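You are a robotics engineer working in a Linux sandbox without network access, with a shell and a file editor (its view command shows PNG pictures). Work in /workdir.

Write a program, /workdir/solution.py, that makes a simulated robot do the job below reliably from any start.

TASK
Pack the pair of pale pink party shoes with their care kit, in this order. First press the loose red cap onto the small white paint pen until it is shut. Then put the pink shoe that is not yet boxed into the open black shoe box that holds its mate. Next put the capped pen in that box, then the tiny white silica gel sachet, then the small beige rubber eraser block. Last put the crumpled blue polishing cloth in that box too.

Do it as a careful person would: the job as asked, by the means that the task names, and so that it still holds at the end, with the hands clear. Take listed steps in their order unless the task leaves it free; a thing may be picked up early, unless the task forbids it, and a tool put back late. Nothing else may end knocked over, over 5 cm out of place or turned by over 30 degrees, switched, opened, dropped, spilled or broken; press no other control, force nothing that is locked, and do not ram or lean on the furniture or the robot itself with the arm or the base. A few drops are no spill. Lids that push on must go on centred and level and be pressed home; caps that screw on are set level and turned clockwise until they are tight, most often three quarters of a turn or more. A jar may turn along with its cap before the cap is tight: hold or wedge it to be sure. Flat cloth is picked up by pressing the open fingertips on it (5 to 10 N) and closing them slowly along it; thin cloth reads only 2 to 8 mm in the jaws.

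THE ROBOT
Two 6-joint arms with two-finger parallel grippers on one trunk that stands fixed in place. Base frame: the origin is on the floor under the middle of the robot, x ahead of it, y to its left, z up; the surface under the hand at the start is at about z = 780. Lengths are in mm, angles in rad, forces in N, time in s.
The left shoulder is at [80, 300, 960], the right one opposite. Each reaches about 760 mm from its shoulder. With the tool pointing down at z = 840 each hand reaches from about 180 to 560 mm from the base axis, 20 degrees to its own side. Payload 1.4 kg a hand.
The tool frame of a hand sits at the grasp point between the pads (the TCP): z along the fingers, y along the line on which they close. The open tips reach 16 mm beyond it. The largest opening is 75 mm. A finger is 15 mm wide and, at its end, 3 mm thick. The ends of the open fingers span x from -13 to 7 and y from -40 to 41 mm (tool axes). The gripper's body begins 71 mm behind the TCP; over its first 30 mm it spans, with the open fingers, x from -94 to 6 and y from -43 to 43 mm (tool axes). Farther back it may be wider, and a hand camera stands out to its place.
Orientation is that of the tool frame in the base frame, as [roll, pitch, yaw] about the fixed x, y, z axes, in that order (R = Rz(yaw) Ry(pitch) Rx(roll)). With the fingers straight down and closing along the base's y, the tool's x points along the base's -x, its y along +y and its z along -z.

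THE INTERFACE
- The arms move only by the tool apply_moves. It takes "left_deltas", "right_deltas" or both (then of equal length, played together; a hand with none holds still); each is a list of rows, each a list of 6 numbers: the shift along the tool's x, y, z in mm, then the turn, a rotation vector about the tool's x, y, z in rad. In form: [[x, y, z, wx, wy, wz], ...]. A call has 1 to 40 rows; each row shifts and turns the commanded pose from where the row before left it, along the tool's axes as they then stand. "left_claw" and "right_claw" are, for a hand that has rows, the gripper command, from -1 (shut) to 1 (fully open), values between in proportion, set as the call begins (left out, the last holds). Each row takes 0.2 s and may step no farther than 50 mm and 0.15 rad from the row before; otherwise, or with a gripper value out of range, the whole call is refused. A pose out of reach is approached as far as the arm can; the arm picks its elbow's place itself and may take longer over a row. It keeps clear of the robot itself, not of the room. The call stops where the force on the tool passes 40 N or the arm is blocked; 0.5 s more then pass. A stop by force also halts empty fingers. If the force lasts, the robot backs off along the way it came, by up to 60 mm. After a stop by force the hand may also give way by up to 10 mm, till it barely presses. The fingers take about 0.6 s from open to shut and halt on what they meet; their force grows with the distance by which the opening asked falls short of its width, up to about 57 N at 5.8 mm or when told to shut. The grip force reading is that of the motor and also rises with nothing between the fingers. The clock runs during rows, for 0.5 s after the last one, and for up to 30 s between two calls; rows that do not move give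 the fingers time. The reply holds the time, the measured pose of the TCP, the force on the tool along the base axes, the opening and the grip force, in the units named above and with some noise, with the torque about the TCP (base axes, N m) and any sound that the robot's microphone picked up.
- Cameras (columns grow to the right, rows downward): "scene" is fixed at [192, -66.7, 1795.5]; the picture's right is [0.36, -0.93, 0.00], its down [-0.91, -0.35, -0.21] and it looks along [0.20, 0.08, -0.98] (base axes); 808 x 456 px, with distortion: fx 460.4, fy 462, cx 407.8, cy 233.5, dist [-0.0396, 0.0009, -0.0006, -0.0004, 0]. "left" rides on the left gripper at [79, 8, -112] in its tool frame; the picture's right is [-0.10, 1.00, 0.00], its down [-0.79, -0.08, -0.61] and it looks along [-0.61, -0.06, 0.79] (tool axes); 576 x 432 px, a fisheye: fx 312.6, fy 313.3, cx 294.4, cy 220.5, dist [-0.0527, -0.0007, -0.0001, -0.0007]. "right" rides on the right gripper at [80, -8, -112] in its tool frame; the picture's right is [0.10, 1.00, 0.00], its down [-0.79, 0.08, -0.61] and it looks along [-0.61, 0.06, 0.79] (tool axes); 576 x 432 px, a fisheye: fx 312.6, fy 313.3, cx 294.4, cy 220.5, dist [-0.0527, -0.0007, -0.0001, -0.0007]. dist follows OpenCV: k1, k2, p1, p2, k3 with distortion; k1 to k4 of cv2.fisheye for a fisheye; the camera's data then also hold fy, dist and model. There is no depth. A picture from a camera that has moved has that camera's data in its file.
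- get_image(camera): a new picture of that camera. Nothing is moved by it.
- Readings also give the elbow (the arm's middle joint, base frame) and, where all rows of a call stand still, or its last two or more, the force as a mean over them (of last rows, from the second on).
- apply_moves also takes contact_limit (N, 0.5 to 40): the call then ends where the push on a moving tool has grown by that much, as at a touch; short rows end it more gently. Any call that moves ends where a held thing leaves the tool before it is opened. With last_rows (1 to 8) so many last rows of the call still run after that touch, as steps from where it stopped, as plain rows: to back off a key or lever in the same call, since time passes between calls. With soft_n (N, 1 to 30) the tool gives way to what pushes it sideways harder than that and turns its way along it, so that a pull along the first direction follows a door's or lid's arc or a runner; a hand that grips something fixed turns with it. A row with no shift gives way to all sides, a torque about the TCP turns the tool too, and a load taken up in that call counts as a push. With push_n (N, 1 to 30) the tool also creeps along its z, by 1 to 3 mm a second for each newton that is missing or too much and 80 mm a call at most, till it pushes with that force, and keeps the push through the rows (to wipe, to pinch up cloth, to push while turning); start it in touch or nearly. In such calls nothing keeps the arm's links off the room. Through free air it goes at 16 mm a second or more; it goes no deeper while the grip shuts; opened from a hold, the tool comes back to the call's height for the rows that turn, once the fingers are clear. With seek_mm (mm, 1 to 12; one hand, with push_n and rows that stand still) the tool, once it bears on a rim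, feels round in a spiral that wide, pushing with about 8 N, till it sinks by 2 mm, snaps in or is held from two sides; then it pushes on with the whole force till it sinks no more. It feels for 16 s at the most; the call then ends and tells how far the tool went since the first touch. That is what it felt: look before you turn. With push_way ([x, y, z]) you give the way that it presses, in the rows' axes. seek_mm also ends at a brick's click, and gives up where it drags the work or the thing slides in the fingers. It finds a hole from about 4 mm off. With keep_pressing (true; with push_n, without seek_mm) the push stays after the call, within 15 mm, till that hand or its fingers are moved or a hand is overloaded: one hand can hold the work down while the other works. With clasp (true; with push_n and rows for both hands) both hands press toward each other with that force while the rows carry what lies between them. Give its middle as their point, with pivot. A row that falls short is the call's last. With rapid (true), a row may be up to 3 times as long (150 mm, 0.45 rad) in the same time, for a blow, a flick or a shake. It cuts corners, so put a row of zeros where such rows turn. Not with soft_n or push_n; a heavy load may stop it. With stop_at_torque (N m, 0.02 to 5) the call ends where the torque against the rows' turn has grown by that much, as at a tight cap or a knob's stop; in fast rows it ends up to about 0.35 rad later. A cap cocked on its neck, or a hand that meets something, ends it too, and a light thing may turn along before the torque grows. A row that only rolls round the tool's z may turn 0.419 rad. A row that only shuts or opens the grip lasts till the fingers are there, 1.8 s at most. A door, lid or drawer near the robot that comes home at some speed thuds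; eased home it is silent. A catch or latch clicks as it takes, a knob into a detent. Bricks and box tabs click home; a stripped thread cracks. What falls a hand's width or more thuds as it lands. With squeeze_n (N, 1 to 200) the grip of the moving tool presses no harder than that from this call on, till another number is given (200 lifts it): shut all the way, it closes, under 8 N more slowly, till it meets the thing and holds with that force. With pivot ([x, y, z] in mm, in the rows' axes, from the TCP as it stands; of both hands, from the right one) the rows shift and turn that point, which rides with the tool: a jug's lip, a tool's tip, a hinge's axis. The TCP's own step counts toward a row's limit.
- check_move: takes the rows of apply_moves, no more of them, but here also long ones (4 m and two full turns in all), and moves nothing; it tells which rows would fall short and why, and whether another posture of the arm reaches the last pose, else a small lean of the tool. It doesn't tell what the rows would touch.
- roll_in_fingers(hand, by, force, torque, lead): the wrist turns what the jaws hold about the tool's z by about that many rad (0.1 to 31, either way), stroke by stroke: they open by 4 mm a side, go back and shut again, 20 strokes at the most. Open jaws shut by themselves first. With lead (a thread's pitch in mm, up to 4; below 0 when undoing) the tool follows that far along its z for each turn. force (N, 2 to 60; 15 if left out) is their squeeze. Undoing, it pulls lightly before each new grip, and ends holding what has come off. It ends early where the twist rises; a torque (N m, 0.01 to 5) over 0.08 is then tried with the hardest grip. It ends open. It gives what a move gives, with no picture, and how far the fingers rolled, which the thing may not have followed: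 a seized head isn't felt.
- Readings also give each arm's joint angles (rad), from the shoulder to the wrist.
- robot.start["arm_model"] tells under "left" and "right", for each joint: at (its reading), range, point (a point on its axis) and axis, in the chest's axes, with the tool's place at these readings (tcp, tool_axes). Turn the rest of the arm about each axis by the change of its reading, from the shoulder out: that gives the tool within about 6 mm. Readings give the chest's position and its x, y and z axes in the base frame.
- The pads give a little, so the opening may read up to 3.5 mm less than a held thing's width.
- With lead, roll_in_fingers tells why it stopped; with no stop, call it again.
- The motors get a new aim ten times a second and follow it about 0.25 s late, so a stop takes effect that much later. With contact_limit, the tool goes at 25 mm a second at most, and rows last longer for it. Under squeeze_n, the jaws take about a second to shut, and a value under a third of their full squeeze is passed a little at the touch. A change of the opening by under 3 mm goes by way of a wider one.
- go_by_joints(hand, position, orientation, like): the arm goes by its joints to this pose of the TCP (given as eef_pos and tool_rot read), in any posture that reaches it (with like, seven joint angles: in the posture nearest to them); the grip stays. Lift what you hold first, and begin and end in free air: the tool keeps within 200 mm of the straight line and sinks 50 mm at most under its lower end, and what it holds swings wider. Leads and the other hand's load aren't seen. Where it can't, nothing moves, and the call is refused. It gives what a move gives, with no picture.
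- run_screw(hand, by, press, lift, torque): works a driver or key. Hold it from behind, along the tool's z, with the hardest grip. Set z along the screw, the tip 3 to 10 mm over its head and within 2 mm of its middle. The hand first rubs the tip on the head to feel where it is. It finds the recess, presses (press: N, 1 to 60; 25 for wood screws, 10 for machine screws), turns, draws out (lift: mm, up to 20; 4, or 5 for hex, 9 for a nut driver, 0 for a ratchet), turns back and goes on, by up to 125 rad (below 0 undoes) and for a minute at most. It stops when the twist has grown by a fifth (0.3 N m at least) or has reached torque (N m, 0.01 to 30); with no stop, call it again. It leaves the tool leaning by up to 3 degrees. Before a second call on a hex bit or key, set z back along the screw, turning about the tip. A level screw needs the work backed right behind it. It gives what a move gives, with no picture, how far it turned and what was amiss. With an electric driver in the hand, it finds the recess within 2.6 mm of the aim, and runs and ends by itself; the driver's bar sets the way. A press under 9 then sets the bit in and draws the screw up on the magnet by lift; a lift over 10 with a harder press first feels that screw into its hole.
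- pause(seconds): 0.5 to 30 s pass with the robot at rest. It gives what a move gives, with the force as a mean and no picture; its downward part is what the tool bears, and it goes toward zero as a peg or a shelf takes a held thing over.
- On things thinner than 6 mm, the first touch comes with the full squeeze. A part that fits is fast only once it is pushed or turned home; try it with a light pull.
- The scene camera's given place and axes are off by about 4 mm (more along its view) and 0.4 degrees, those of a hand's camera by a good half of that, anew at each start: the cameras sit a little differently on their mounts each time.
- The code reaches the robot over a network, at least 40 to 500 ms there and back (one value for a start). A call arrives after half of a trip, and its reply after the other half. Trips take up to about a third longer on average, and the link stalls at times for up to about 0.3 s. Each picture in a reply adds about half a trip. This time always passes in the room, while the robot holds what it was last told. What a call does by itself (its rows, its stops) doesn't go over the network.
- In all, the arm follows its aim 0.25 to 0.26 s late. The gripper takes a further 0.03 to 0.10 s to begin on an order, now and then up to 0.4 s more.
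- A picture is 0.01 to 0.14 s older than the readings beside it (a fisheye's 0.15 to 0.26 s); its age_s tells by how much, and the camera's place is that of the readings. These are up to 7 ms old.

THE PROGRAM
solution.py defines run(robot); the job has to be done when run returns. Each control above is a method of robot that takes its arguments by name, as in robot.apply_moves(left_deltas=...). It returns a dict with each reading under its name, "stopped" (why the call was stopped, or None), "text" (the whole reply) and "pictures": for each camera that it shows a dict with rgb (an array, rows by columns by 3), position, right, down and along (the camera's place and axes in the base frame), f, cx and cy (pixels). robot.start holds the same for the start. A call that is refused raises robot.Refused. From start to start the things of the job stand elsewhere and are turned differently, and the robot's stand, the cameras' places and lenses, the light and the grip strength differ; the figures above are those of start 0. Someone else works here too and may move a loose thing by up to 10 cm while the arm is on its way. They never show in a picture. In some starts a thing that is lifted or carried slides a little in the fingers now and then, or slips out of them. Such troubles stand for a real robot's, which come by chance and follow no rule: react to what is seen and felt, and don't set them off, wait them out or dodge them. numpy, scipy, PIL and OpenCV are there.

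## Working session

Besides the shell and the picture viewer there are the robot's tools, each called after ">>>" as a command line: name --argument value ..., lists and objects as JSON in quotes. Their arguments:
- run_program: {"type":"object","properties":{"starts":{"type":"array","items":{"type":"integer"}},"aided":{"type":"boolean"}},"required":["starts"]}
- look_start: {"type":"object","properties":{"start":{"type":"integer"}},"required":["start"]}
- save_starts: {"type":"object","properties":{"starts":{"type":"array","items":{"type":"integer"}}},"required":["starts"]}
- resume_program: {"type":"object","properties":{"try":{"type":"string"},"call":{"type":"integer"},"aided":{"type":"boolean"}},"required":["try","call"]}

Start 0 reads:
t: 0.0
left_eef_pos: [397.3, 299.3, 885.9]
left_tool_rot: [3.136, 0.004, 3.131]
left_force: [-1.1, 0.2, 0.1]
left_moment: [0.0, -0.02, 0.01]
left_gripper_width: 75.0
left_gripper_force: 0.0
left_joint angles: [0.005, 0.464, 0.0, 1.628, 1.045, 1.576, -0.005]
left_elbow: [197.8, 299.0, 1196.0]
right_eef_pos: [397.2, -300.6, 884.5]
right_tool_rot: [3.133, 0.0, -3.14]
right_force: [-0.8, -0.3, -0.4]
right_moment: [0.0, -0.02, 0.0]
right_gripper_width: 75.0
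right_gripper_force: 0.2
right_joint angles: [-0.005, 0.468, 0.0, 1.628, 1.045, 1.562, -0.005]
right_elbow: [199.0, -300.9, 1196.0]
chest position: [0.2, -0.0, 960.0]
chest axes: [[1.0, 0.0, 0.0], [0.0, 1.0, 0.0], [0.0, 0.0, 1.0]]
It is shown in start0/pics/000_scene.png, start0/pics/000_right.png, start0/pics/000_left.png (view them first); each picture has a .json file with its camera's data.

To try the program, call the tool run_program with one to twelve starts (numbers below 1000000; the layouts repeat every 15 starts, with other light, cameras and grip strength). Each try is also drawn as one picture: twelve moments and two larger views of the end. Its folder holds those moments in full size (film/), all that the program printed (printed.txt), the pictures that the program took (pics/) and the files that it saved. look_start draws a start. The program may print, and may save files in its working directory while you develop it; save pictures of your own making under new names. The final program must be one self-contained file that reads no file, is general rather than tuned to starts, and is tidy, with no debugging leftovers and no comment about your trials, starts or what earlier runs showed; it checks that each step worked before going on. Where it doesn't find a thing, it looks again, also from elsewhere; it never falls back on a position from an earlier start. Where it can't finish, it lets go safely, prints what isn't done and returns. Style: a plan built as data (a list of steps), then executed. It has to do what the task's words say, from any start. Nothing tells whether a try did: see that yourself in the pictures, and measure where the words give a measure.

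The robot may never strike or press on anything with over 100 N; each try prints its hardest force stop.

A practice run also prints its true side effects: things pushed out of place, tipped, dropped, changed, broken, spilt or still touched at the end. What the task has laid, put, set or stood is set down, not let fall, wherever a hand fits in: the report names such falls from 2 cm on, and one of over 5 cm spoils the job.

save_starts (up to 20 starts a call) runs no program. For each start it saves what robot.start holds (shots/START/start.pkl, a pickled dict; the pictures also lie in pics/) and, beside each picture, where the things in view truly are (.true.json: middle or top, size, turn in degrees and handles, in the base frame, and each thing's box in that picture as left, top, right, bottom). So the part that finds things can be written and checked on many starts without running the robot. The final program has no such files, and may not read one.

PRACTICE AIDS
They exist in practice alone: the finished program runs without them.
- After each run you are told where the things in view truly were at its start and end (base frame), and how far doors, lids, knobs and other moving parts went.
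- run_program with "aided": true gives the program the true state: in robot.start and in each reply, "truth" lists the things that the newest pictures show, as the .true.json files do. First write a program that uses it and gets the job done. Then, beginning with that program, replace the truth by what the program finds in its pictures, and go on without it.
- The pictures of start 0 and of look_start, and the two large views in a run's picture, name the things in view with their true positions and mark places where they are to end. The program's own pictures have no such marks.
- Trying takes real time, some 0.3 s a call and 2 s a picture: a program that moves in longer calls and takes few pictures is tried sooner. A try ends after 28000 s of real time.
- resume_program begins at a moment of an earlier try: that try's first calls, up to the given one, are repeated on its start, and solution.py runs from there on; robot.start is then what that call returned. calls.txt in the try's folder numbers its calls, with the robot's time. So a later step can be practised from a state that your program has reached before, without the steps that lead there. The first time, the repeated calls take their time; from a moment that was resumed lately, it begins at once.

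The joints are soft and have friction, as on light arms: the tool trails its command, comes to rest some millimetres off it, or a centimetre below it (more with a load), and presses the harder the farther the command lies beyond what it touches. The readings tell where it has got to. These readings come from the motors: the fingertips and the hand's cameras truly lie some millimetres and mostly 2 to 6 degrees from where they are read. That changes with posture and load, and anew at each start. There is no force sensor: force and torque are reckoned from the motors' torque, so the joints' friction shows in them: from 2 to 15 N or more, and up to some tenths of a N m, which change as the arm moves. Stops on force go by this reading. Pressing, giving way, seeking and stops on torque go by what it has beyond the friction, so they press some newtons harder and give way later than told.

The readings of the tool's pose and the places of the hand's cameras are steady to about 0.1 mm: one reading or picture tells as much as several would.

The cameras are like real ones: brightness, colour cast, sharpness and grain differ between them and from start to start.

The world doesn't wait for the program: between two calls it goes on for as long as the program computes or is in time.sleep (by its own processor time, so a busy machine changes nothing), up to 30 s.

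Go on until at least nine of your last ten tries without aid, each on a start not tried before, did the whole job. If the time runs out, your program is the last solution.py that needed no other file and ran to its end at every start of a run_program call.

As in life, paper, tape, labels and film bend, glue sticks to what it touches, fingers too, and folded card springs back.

```bash
cd /workdir; ls -laR . | head -50; cat start0/pics/*.json; nproc; free -g; python3 -c "import cv2, scipy, numpy; print(cv2.__version__, scipy.__version__, numpy.__version__)"; pip list 2>/dev/null
```

```text
.:
total 16
drwxr-xr-x  4 agent agent 4096 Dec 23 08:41 .
drwxr-xr-x 22 root  root  4096 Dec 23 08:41 ..
drwxr-xr-x  2 agent agent 4096 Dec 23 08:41 pics
drwxr-xr-x  3 agent agent 4096 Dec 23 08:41 start0

./pics:
total 8
drwxr-xr-x 2 agent agent 4096 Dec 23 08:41 .
drwxr-xr-x 4 agent agent 4096 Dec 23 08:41 ..

./start0:
total 12
drwxr-xr-x 3 agent agent 4096 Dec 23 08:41 .
drwxr-xr-x 4 agent agent 4096 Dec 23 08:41 ..
drwxr-xr-x 2 agent agent 4096 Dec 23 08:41 pics

./start0/pics:
total 1276
drwxr-xr-x 2 agent agent   4096 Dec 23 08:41 .
drwxr-xr-x 3 agent agent   4096 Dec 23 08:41 ..
-rw-r--r-- 1 agent agent    272 Jan  1  1970 000_left.json
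-rw-r--r-- 1 agent agent 296995 Jan  1  1970 000_left.png
-rw-r--r-- 1 agent agent    275 Jan  1  1970 000_right.json
-rw-r--r-- 1 agent agent 398963 Jan  1  1970 000_right.png
-rw-r--r-- 1 agent agent    274 Jan  1  1970 000_scene.json
-rw-r--r-- 1 agent agent 582683 Jan  1  1970 000_scene.png
{"position": [316.4, 307.5, 998.3], "right": [0.107, 0.9942, 0.0044], "down": [0.7844, -0.0871, 0.6142], "along": [0.611, -0.0622, -0.7891], "f": 312.6, "cx": 294.4, "cy": 220.5, "fy": 313.3, "dist": [-0.0527, -0.0007, -0.0001, -0.0007], "model": "fisheye", "age_s": 0.19}{"position": [317.0, -309.4, 996.6], "right": [-0.0992, 0.9951, 0.0076], "down": [0.7865, 0.0737, 0.6132], "along": [0.6096, 0.0668, -0.7899], "f": 312.6, "cx": 294.4, "cy": 220.5, "fy": 313.3, "dist": [-0.0527, -0.0007, -0.0001, -0.0007], "model": "fisheye", "age_s": 0.226}{"position": [192.0, -66.7, 1795.5], "right": [0.359, -0.9333, 0.0], "down": [-0.9125, -0.351, -0.2102], "along": [0.1962, 0.0755, -0.9777], "f": 460.4, "cx": 407.8, "cy": 233.5, "fy": 462.0, "dist": [-0.0396, 0.0009, -0.0006, -0.0004, 0], "model": "radial", "age_s": 0.113}2
               total        used        free      shared  buff/cache   available
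Mem:               3           0           3           0           0           3
Swap:              0           0           0
4.12.0 1.16.1 2.3.5
```

View /workdir/start0/pics/000_scene.png

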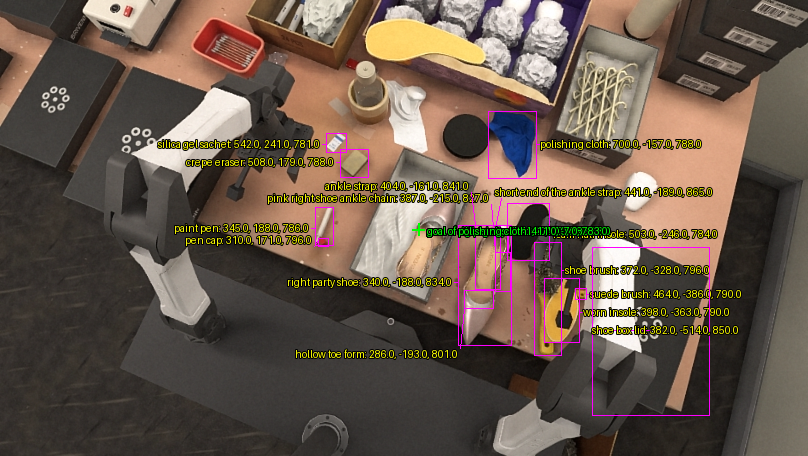

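View /workdir/start0/pics/000_right.png

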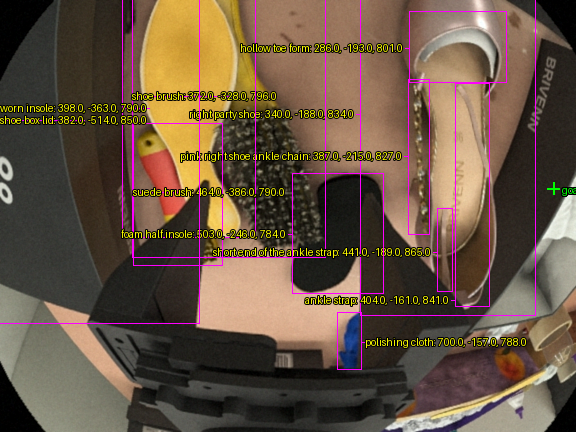

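View /workdir/start0/pics/000_left.png

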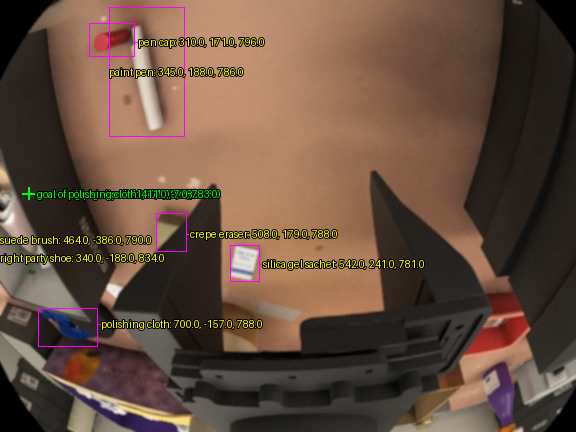

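>>> save_starts --starts '[0,1,2,3,4,5,6,7,8,9,10,11,12,13,14,15,16,17,18,19]'

```text
shots/0: start.pkl, pics/000_scene.true.json, pics/000_right.true.json, pics/000_left.true.json
shots/1: start.pkl, pics/000_scene.true.json, pics/000_right.true.json, pics/000_left.true.json
shots/2: start.pkl, pics/000_scene.true.json, pics/000_right.true.json, pics/000_left.true.json
shots/3: start.pkl, pics/000_scene.true.json, pics/000_right.true.json, pics/000_left.true.json
shots/4: start.pkl, pics/000_scene.true.json, pics/000_right.true.json, pics/000_left.true.json
shots/5: start.pkl, pics/000_scene.true.json, pics/000_right.true.json, pics/000_left.true.json
shots/6: start.pkl, pics/000_scene.true.json, pics/000_right.true.json, pics/000_left.true.json
shots/7: start.pkl, pics/000_scene.true.json, pics/000_right.true.json, pics/000_left.true.json
shots/8: start.pkl, pics/000_scene.true.json, pics/000_right.true.json, pics/000_left.true.json
shots/9: start.pkl, pics/000_scene.true.json, pics/000_right.true.json, pics/000_left.true.json
shots/10: start.pkl, pics/000_scene.true.json, pics/000_right.true.json, pics/000_left.true.json
shots/11: start.pkl, pics/000_scene.true.json, pics/000_right.true.json, pics/000_left.true.json
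shots/12: start.pkl, pics/000_scene.true.json, pics/000_right.true.json, pics/000_left.true.json
shots/13: start.pkl, pics/000_scene.true.json, pics/000_right.true.json, pics/000_left.true.json
shots/14: start.pkl, pics/000_scene.true.json, pics/000_right.true.json, pics/000_left.true.json
shots/15: start.pkl, pics/000_scene.true.json, pics/000_right.true.json, pics/000_left.true.json
shots/16: start.pkl, pics/000_scene.true.json, pics/000_right.true.json, pics/000_left.true.json
shots/17: start.pkl, pics/000_scene.true.json, pics/000_right.true.json, pics/000_left.true.json
shots/18: start.pkl, pics/000_scene.true.json, pics/000_right.true.json, pics/000_left.true.json
shots/19: start.pkl, pics/000_scene.true.json, pics/000_right.true.json, pics/000_left.true.json
```

```bash
cd /workdir; ls -R shots/0; cat shots/0/pics/000_scene.true.json; echo; python3 -c "
import pickle
d=pickle.load(open('shots/0/start.pkl','rb'))
for k,v in d.items():
    if k=='pictures':
        for c,p in v.items(): print(c,{a:(b if a!='rgb' else b.shape) for a,b in p.items()})
    else: print(k,v)
"
```

```text
shots/0:
pics
start.pkl

shots/0/pics:
000_left.json
000_left.png
000_left.true.json
000_right.json
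000_right.png
000_right.true.json
000_scene.json
000_scene.png
000_scene.true.json
{"time_s": 0.0, "things": [{"name": "paint pen", "centre": [345.0, 188.0, 786.0], "size": [12.0, 12.0, 91.0], "yaw": -88.0, "tilt": 90, "foot_top_z": [779.0, 793.0], "box": [315, 207, 333, 245]}, {"name": "right party shoe", "centre": [340.0, -188.0, 834.0], "size": [76.0, 247.0, 108.0], "yaw": 95.0, "tilt": 0, "foot_top_z": [780.0, 888.0], "box": [458, 225, 511, 345]}, {"name": "open shoe box", "top": [411.0, -7.0, 783.0], "size": [166.0, 279.0], "yaw": -92.0}, {"name": "silica gel sachet", "centre": [542.0, 241.0, 781.0], "size": [23.0, 46.0, 3.0], "yaw": 73.0, "tilt": 0, "foot_top_z": [780.0, 783.0], "box": [326, 133, 346, 152]}, {"name": "crepe eraser", "centre": [508.0, 179.0, 788.0], "size": [56.0, 40.0, 16.0], "yaw": -18.0, "tilt": 0, "foot_top_z": [780.0, 796.0], "box": [340, 149, 368, 177]}, {"name": "polishing cloth", "centre": [700.0, -157.0, 788.0], "corners": [[763.0, -151.0, 799.0], [702.0, -78.0, 803.0], [617.0, -189.0, 781.0], [664.0, -202.0, 791.0]], "top_z": 810.0, "own_corners": [[702.0, -78.0, 803.0], [617.0, -189.0, 781.0], [664.0, -202.0, 791.0], [763.0, -151.0, 799.0]], "lies_open": 0.94, "box": [488, 111, 536, 178]}, {"name": "shoe brush", "centre": [372.0, -328.0, 796.0], "size": [239.0, 42.0, 33.0], "yaw": 20.0, "tilt": 0, "foot_top_z": [780.0, 813.0], "box": [534, 242, 561, 355]}, {"name": "pink right shoe ankle chain", "centre": [387.0, -215.0, 827.0], "moves": "turns", "axis": [-0.82, -0.09, -0.57], "pivot": [423.0, -211.0, 859.0], "now": 0.0, "shut_open": [-70.0, 70.0], "box": [495, 252, 510, 291]}, {"name": "worn insole", "centre": [398.0, -363.0, 790.0], "corners": [[496.0, -349.0, 789.0], [494.0, -335.0, 786.0], [296.0, -358.0, 793.0], [298.0, -389.0, 790.0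]], "top_z": 795.0, "own_corners": [[316.0, -345.0, 793.0], [298.0, -389.0, 790.0], [489.0, -353.0, 791.0], [494.0, -335.0, 786.0]], "lies_open": 1.0, "box": [544, 278, 579, 342]}, {"name": "short end of the ankle strap", "centre": [441.0, -189.0, 865.0], "corners": [[456.0, -188.0, 892.0], [459.0, -183.0, 890.0], [418.0, -189.0, 839.0], [418.0, -189.0, 839.0]], "top_z": 892.0, "box": [495, 228, 508, 252]}, {"name": "ankle strap", "centre": [404.0, -161.0, 841.0], "corners": [[458.0, -173.0, 890.0], [454.0, -160.0, 883.0], [343.0, -179.0, 800.0], [340.0, -184.0, 798.0]], "top_z": 891.0, "box": [475, 225, 500, 289]}, {"name": "suede brush", "centre": [464.0, -386.0, 790.0], "size": [132.0, 40.0, 20.0], "yaw": 16.0, "tilt": 0, "foot_top_z": [780.0, 800.0], "box": [575, 288, 586, 299]}, {"name": "foam half insole", "centre": [503.0, -246.0, 784.0], "corners": [[565.0, -236.0, 784.0], [442.0, -217.0, 784.0], [442.0, -266.0, 784.0], [562.0, -277.0, 784.0]], "top_z": 784.0, "own_corners": [[454.0, -213.0, 784.0], [434.0, -250.0, 784.0], [555.0, -281.0, 784.0], [569.0, -243.0, 784.0]], "lies_open": 1.0, "box": [507, 203, 549, 260]}, {"name": "pen cap", "centre": [310.0, 171.0, 796.0], "size": [16.0, 14.0, 32.0], "yaw": -90.0, "tilt": 0, "foot_top_z": [780.0, 812.0], "box": [318, 238, 328, 246]}, {"name": "hollow toe form", "centre": [286.0, -193.0, 801.0], "size": [67.0, 82.0, 32.0], "yaw": 95.0, "tilt": 0, "foot_top_z": [785.0, 818.0], "box": [464, 290, 493, 308]}, {"name": "shoe box lid", "centre": [382.0, -514.0, 850.0], "size": [182.0, 295.0, 36.0], "yaw": -95.0, "tilt": 0, "foot_top_z": [832.0, 868.0], "box": [592, 247, 709, 415]}]}
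stopped None
text t: 0.0
left_eef_pos: [397.3, 299.3, 885.9]
left_tool_rot: [3.136, 0.004, 3.131]
left_force: [-1.1, 0.2, 0.1]
left_moment: [0.0, -0.02, 0.01]
left_gripper_width: 75.0
left_gripper_force: 0.0
left_joint angles: [0.005, 0.464, 0.0, 1.628, 1.045, 1.576, -0.005]
left_elbow: [197.8, 299.0, 1196.0]
right_eef_pos: [397.2, -300.6, 884.5]
right_tool_rot: [3.133, 0.0, -3.14]
right_force: [-0.8, -0.3, -0.4]
right_moment: [0.0, -0.02, 0.0]
right_gripper_width: 75.0
right_gripper_force: 0.2
right_joint angles: [-0.005, 0.468, 0.0, 1.628, 1.045, 1.562, -0.005]
right_elbow: [199.0, -300.9, 1196.0]
chest position: [0.2, -0.0, 960.0]
chest axes: [[1.0, 0.0, 0.0], [0.0, 1.0, 0.0], [0.0, 0.0, 1.0]]
t 0.0
left_eef_pos [397.3, 299.3, 885.9]
left_tool_rot [3.136, 0.004, 3.131]
left_force [-1.1, 0.2, 0.1]
left_moment [0.0, -0.02, 0.01]
left_gripper_width 75.0
left_gripper_force 0.0
left_joint angles [0.005, 0.464, 0.0, 1.628, 1.045, 1.576, -0.005]
left_elbow [197.8, 299.0, 1196.0]
right_eef_pos [397.2, -300.6, 884.5]
right_tool_rot [3.133, 0.0, -3.14]
right_force [-0.8, -0.3, -0.4]
right_moment [0.0, -0.02, 0.0]
right_gripper_width 75.0
right_gripper_force 0.2
right_joint angles [-0.005, 0.468, 0.0, 1.628, 1.045, 1.562, -0.005]
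right_elbow [199.0, -300.9, 1196.0]
chest position [0.2, -0.0, 960.0]
chest axes [[1.0, 0.0, 0.0], [0.0, 1.0, 0.0], [0.0, 0.0, 1.0]]
scene {'position': array([ 192. ,  -66.7, 1795.5]), 'right': array([ 0.359 , -0.9333,  0.    ]), 'down': array([-0.9125, -0.351 , -0.2102]), 'along': array([ 0.1962,  0.0755, -0.9777]), 'f': 460.4, 'cx': 407.8, 'cy': 233.5, 'fy': 462.0, 'dist': array([-0.0396,  0.0009, -0.0006, -0.0004,  0.    ]), 'model': 'radial', 'age_s': 0.113, 'rgb': (456, 808, 3)}
right {'position': array([ 317. , -309.4,  996.6]), 'right': array([-0.0992,  0.9951,  0.0076]), 'down': array([0.7865, 0.0737, 0.6132]), 'along': array([ 0.6096,  0.0668, -0.7899]), 'f': 312.6, 'cx': 294.4, 'cy': 220.5, 'fy': 313.3, 'dist': array([-0.0527, -0.0007, -0.0001, -0.0007]), 'model': 'fisheye', 'age_s': 0.226, 'rgb': (432, 576, 3)}
left {'position': array([316.4, 307.5, 998.3]), 'right': array([0.107 , 0.9942, 0.0044]), 'down': array([ 0.7844, -0.0871,  0.6142]), 'along': array([ 0.611 , -0.0622, -0.7891]), 'f': 312.6, 'cx': 294.4, 'cy': 220.5, 'fy': 313.3, 'dist': array([-0.0527, -0.0007, -0.0001, -0.0007]), 'model': 'fisheye', 'age_s': 0.19, 'rgb': (432, 576, 3)}
arm_model {'left': {'at': [0.00506, 0.46408, 0.0, 1.62787, 1.04632, 1.57551, -0.00471], 'range': [[-2.58309, 3.01942], [-1.53589, 2.05949], [0.0, 0.0], [0.03491, 3.05433], [-1.53589, 1.53589], [0.03491, 3.10669], [-2.05949, 2.05949]], 'point': [[60.0, 300.0, -40.9], [80.0, 299.9, 0.0], [80.0, 299.9, 0.0], [198.2, 299.3, 236.1], [440.5, 298.0, 166.1], [480.2, 297.8, 92.3], [440.9, 298.2, 56.8]], 'axis': [[0.0, 0.0, -1.0], [0.0051, 1.0, 0.0], [0.0, 0.0, 0.0], [0.0051, 1.0, 0.0], [0.0051, 1.0, 0.0], [1.0, -0.0051, 0.0033], [-0.0034, -0.0047, 1.0]], 'slides': [False, False, False, False, False, False, False], 'tcp': [397.3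, 299.3, -74.3], 'tool_axes': [[-0.9999, 0.0099, -0.0033], [0.0098, 0.9999, 0.0047], [0.0034, 0.0047, -1.0]]}, 'right': {'at': [-0.00454, 0.46775, 0.0, 1.62769, 1.04563, 1.56242, -0.00593], 'range': [[-2.58309, 3.01942], [-1.53589, 2.05949], [0.0, 0.0], [0.03491, 3.05433], [-1.53589, 1.53589], [0.03491, 3.10669], [-2.05949, 2.05949]], 'point': [[60.0, -300.0, -40.9], [80.0, -300.1, 0.0], [80.0, -300.1, 0.0], [199.0, -300.6, 235.6], [441.1, -301.7, 164.8], [480.7, -301.9, 90.9], [441.2, -301.5, 55.5]], 'axis': [[0.0, 0.0, 1.0], [0.0046, 1.0, 0.0], [0.0, 0.0, 0.0], [0.0046, 1.0, 0.0], [0.0046, 1.0, 0.0], [-1.0, 0.0046, -0.0006], [0.0006, 0.0083, -1.0]], 'slides': [False, False, False, False, False, False, False], 'tcp': [397.3, -300.4, -75.5], 'tool_axes': [[-1.0, -0.0014, -0.0006], [-0.0014, 1.0, 0.0083], [0.0006, 0.0083, -1.0]]}}
```

```bash
cd /workdir; cat > /tmp/m.py <<'E'
import json,pickle,numpy as np,cv2
names=['paint pen','pen cap','right party shoe','open shoe box','silica gel sachet','crepe eraser','polishing cloth']
for s in range(20):
    t=json.load(open(f'shots/{s}/pics/000_scene.true.json'))['things']
    d=pickle.load(open(f'shots/{s}/start.pkl','rb'))
    print('---',s,d['left_eef_pos'],d['right_eef_pos'],d['chest position'],d['scene']['position'],d['scene']['f'])
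    for x in t:
        if x['name'] in names: print('  ',{k:v for k,v in x.items() if k not in('own_corners','box')})
    print('   other:',[x['name'] for x in t if x['name'] not in names])
E
python3 /tmp/m.py
```

```text
Traceback (most recent call last):
  File "/tmp/m.py", line 6, in <module>
    print('---',s,d['left_eef_pos'],d['right_eef_pos'],d['chest position'],d['scene']['position'],d['scene']['f'])
                                                                           ~^^^^^^^^^
KeyError: 'scene'
```

```bash
cd /workdir; mkdir -p view; python3 -c "
import cv2,numpy as np
for k in range(4):
    ims=[cv2.imread(f'shots/{s}/pics/000_scene.png') for s in range(4*k,4*k+4)]
    cv2.imwrite(f'view/m{k}.png',np.vstack([np.hstack(ims[:2]),np.hstack(ims[2:])]))
"
```

```text
(no output)
```

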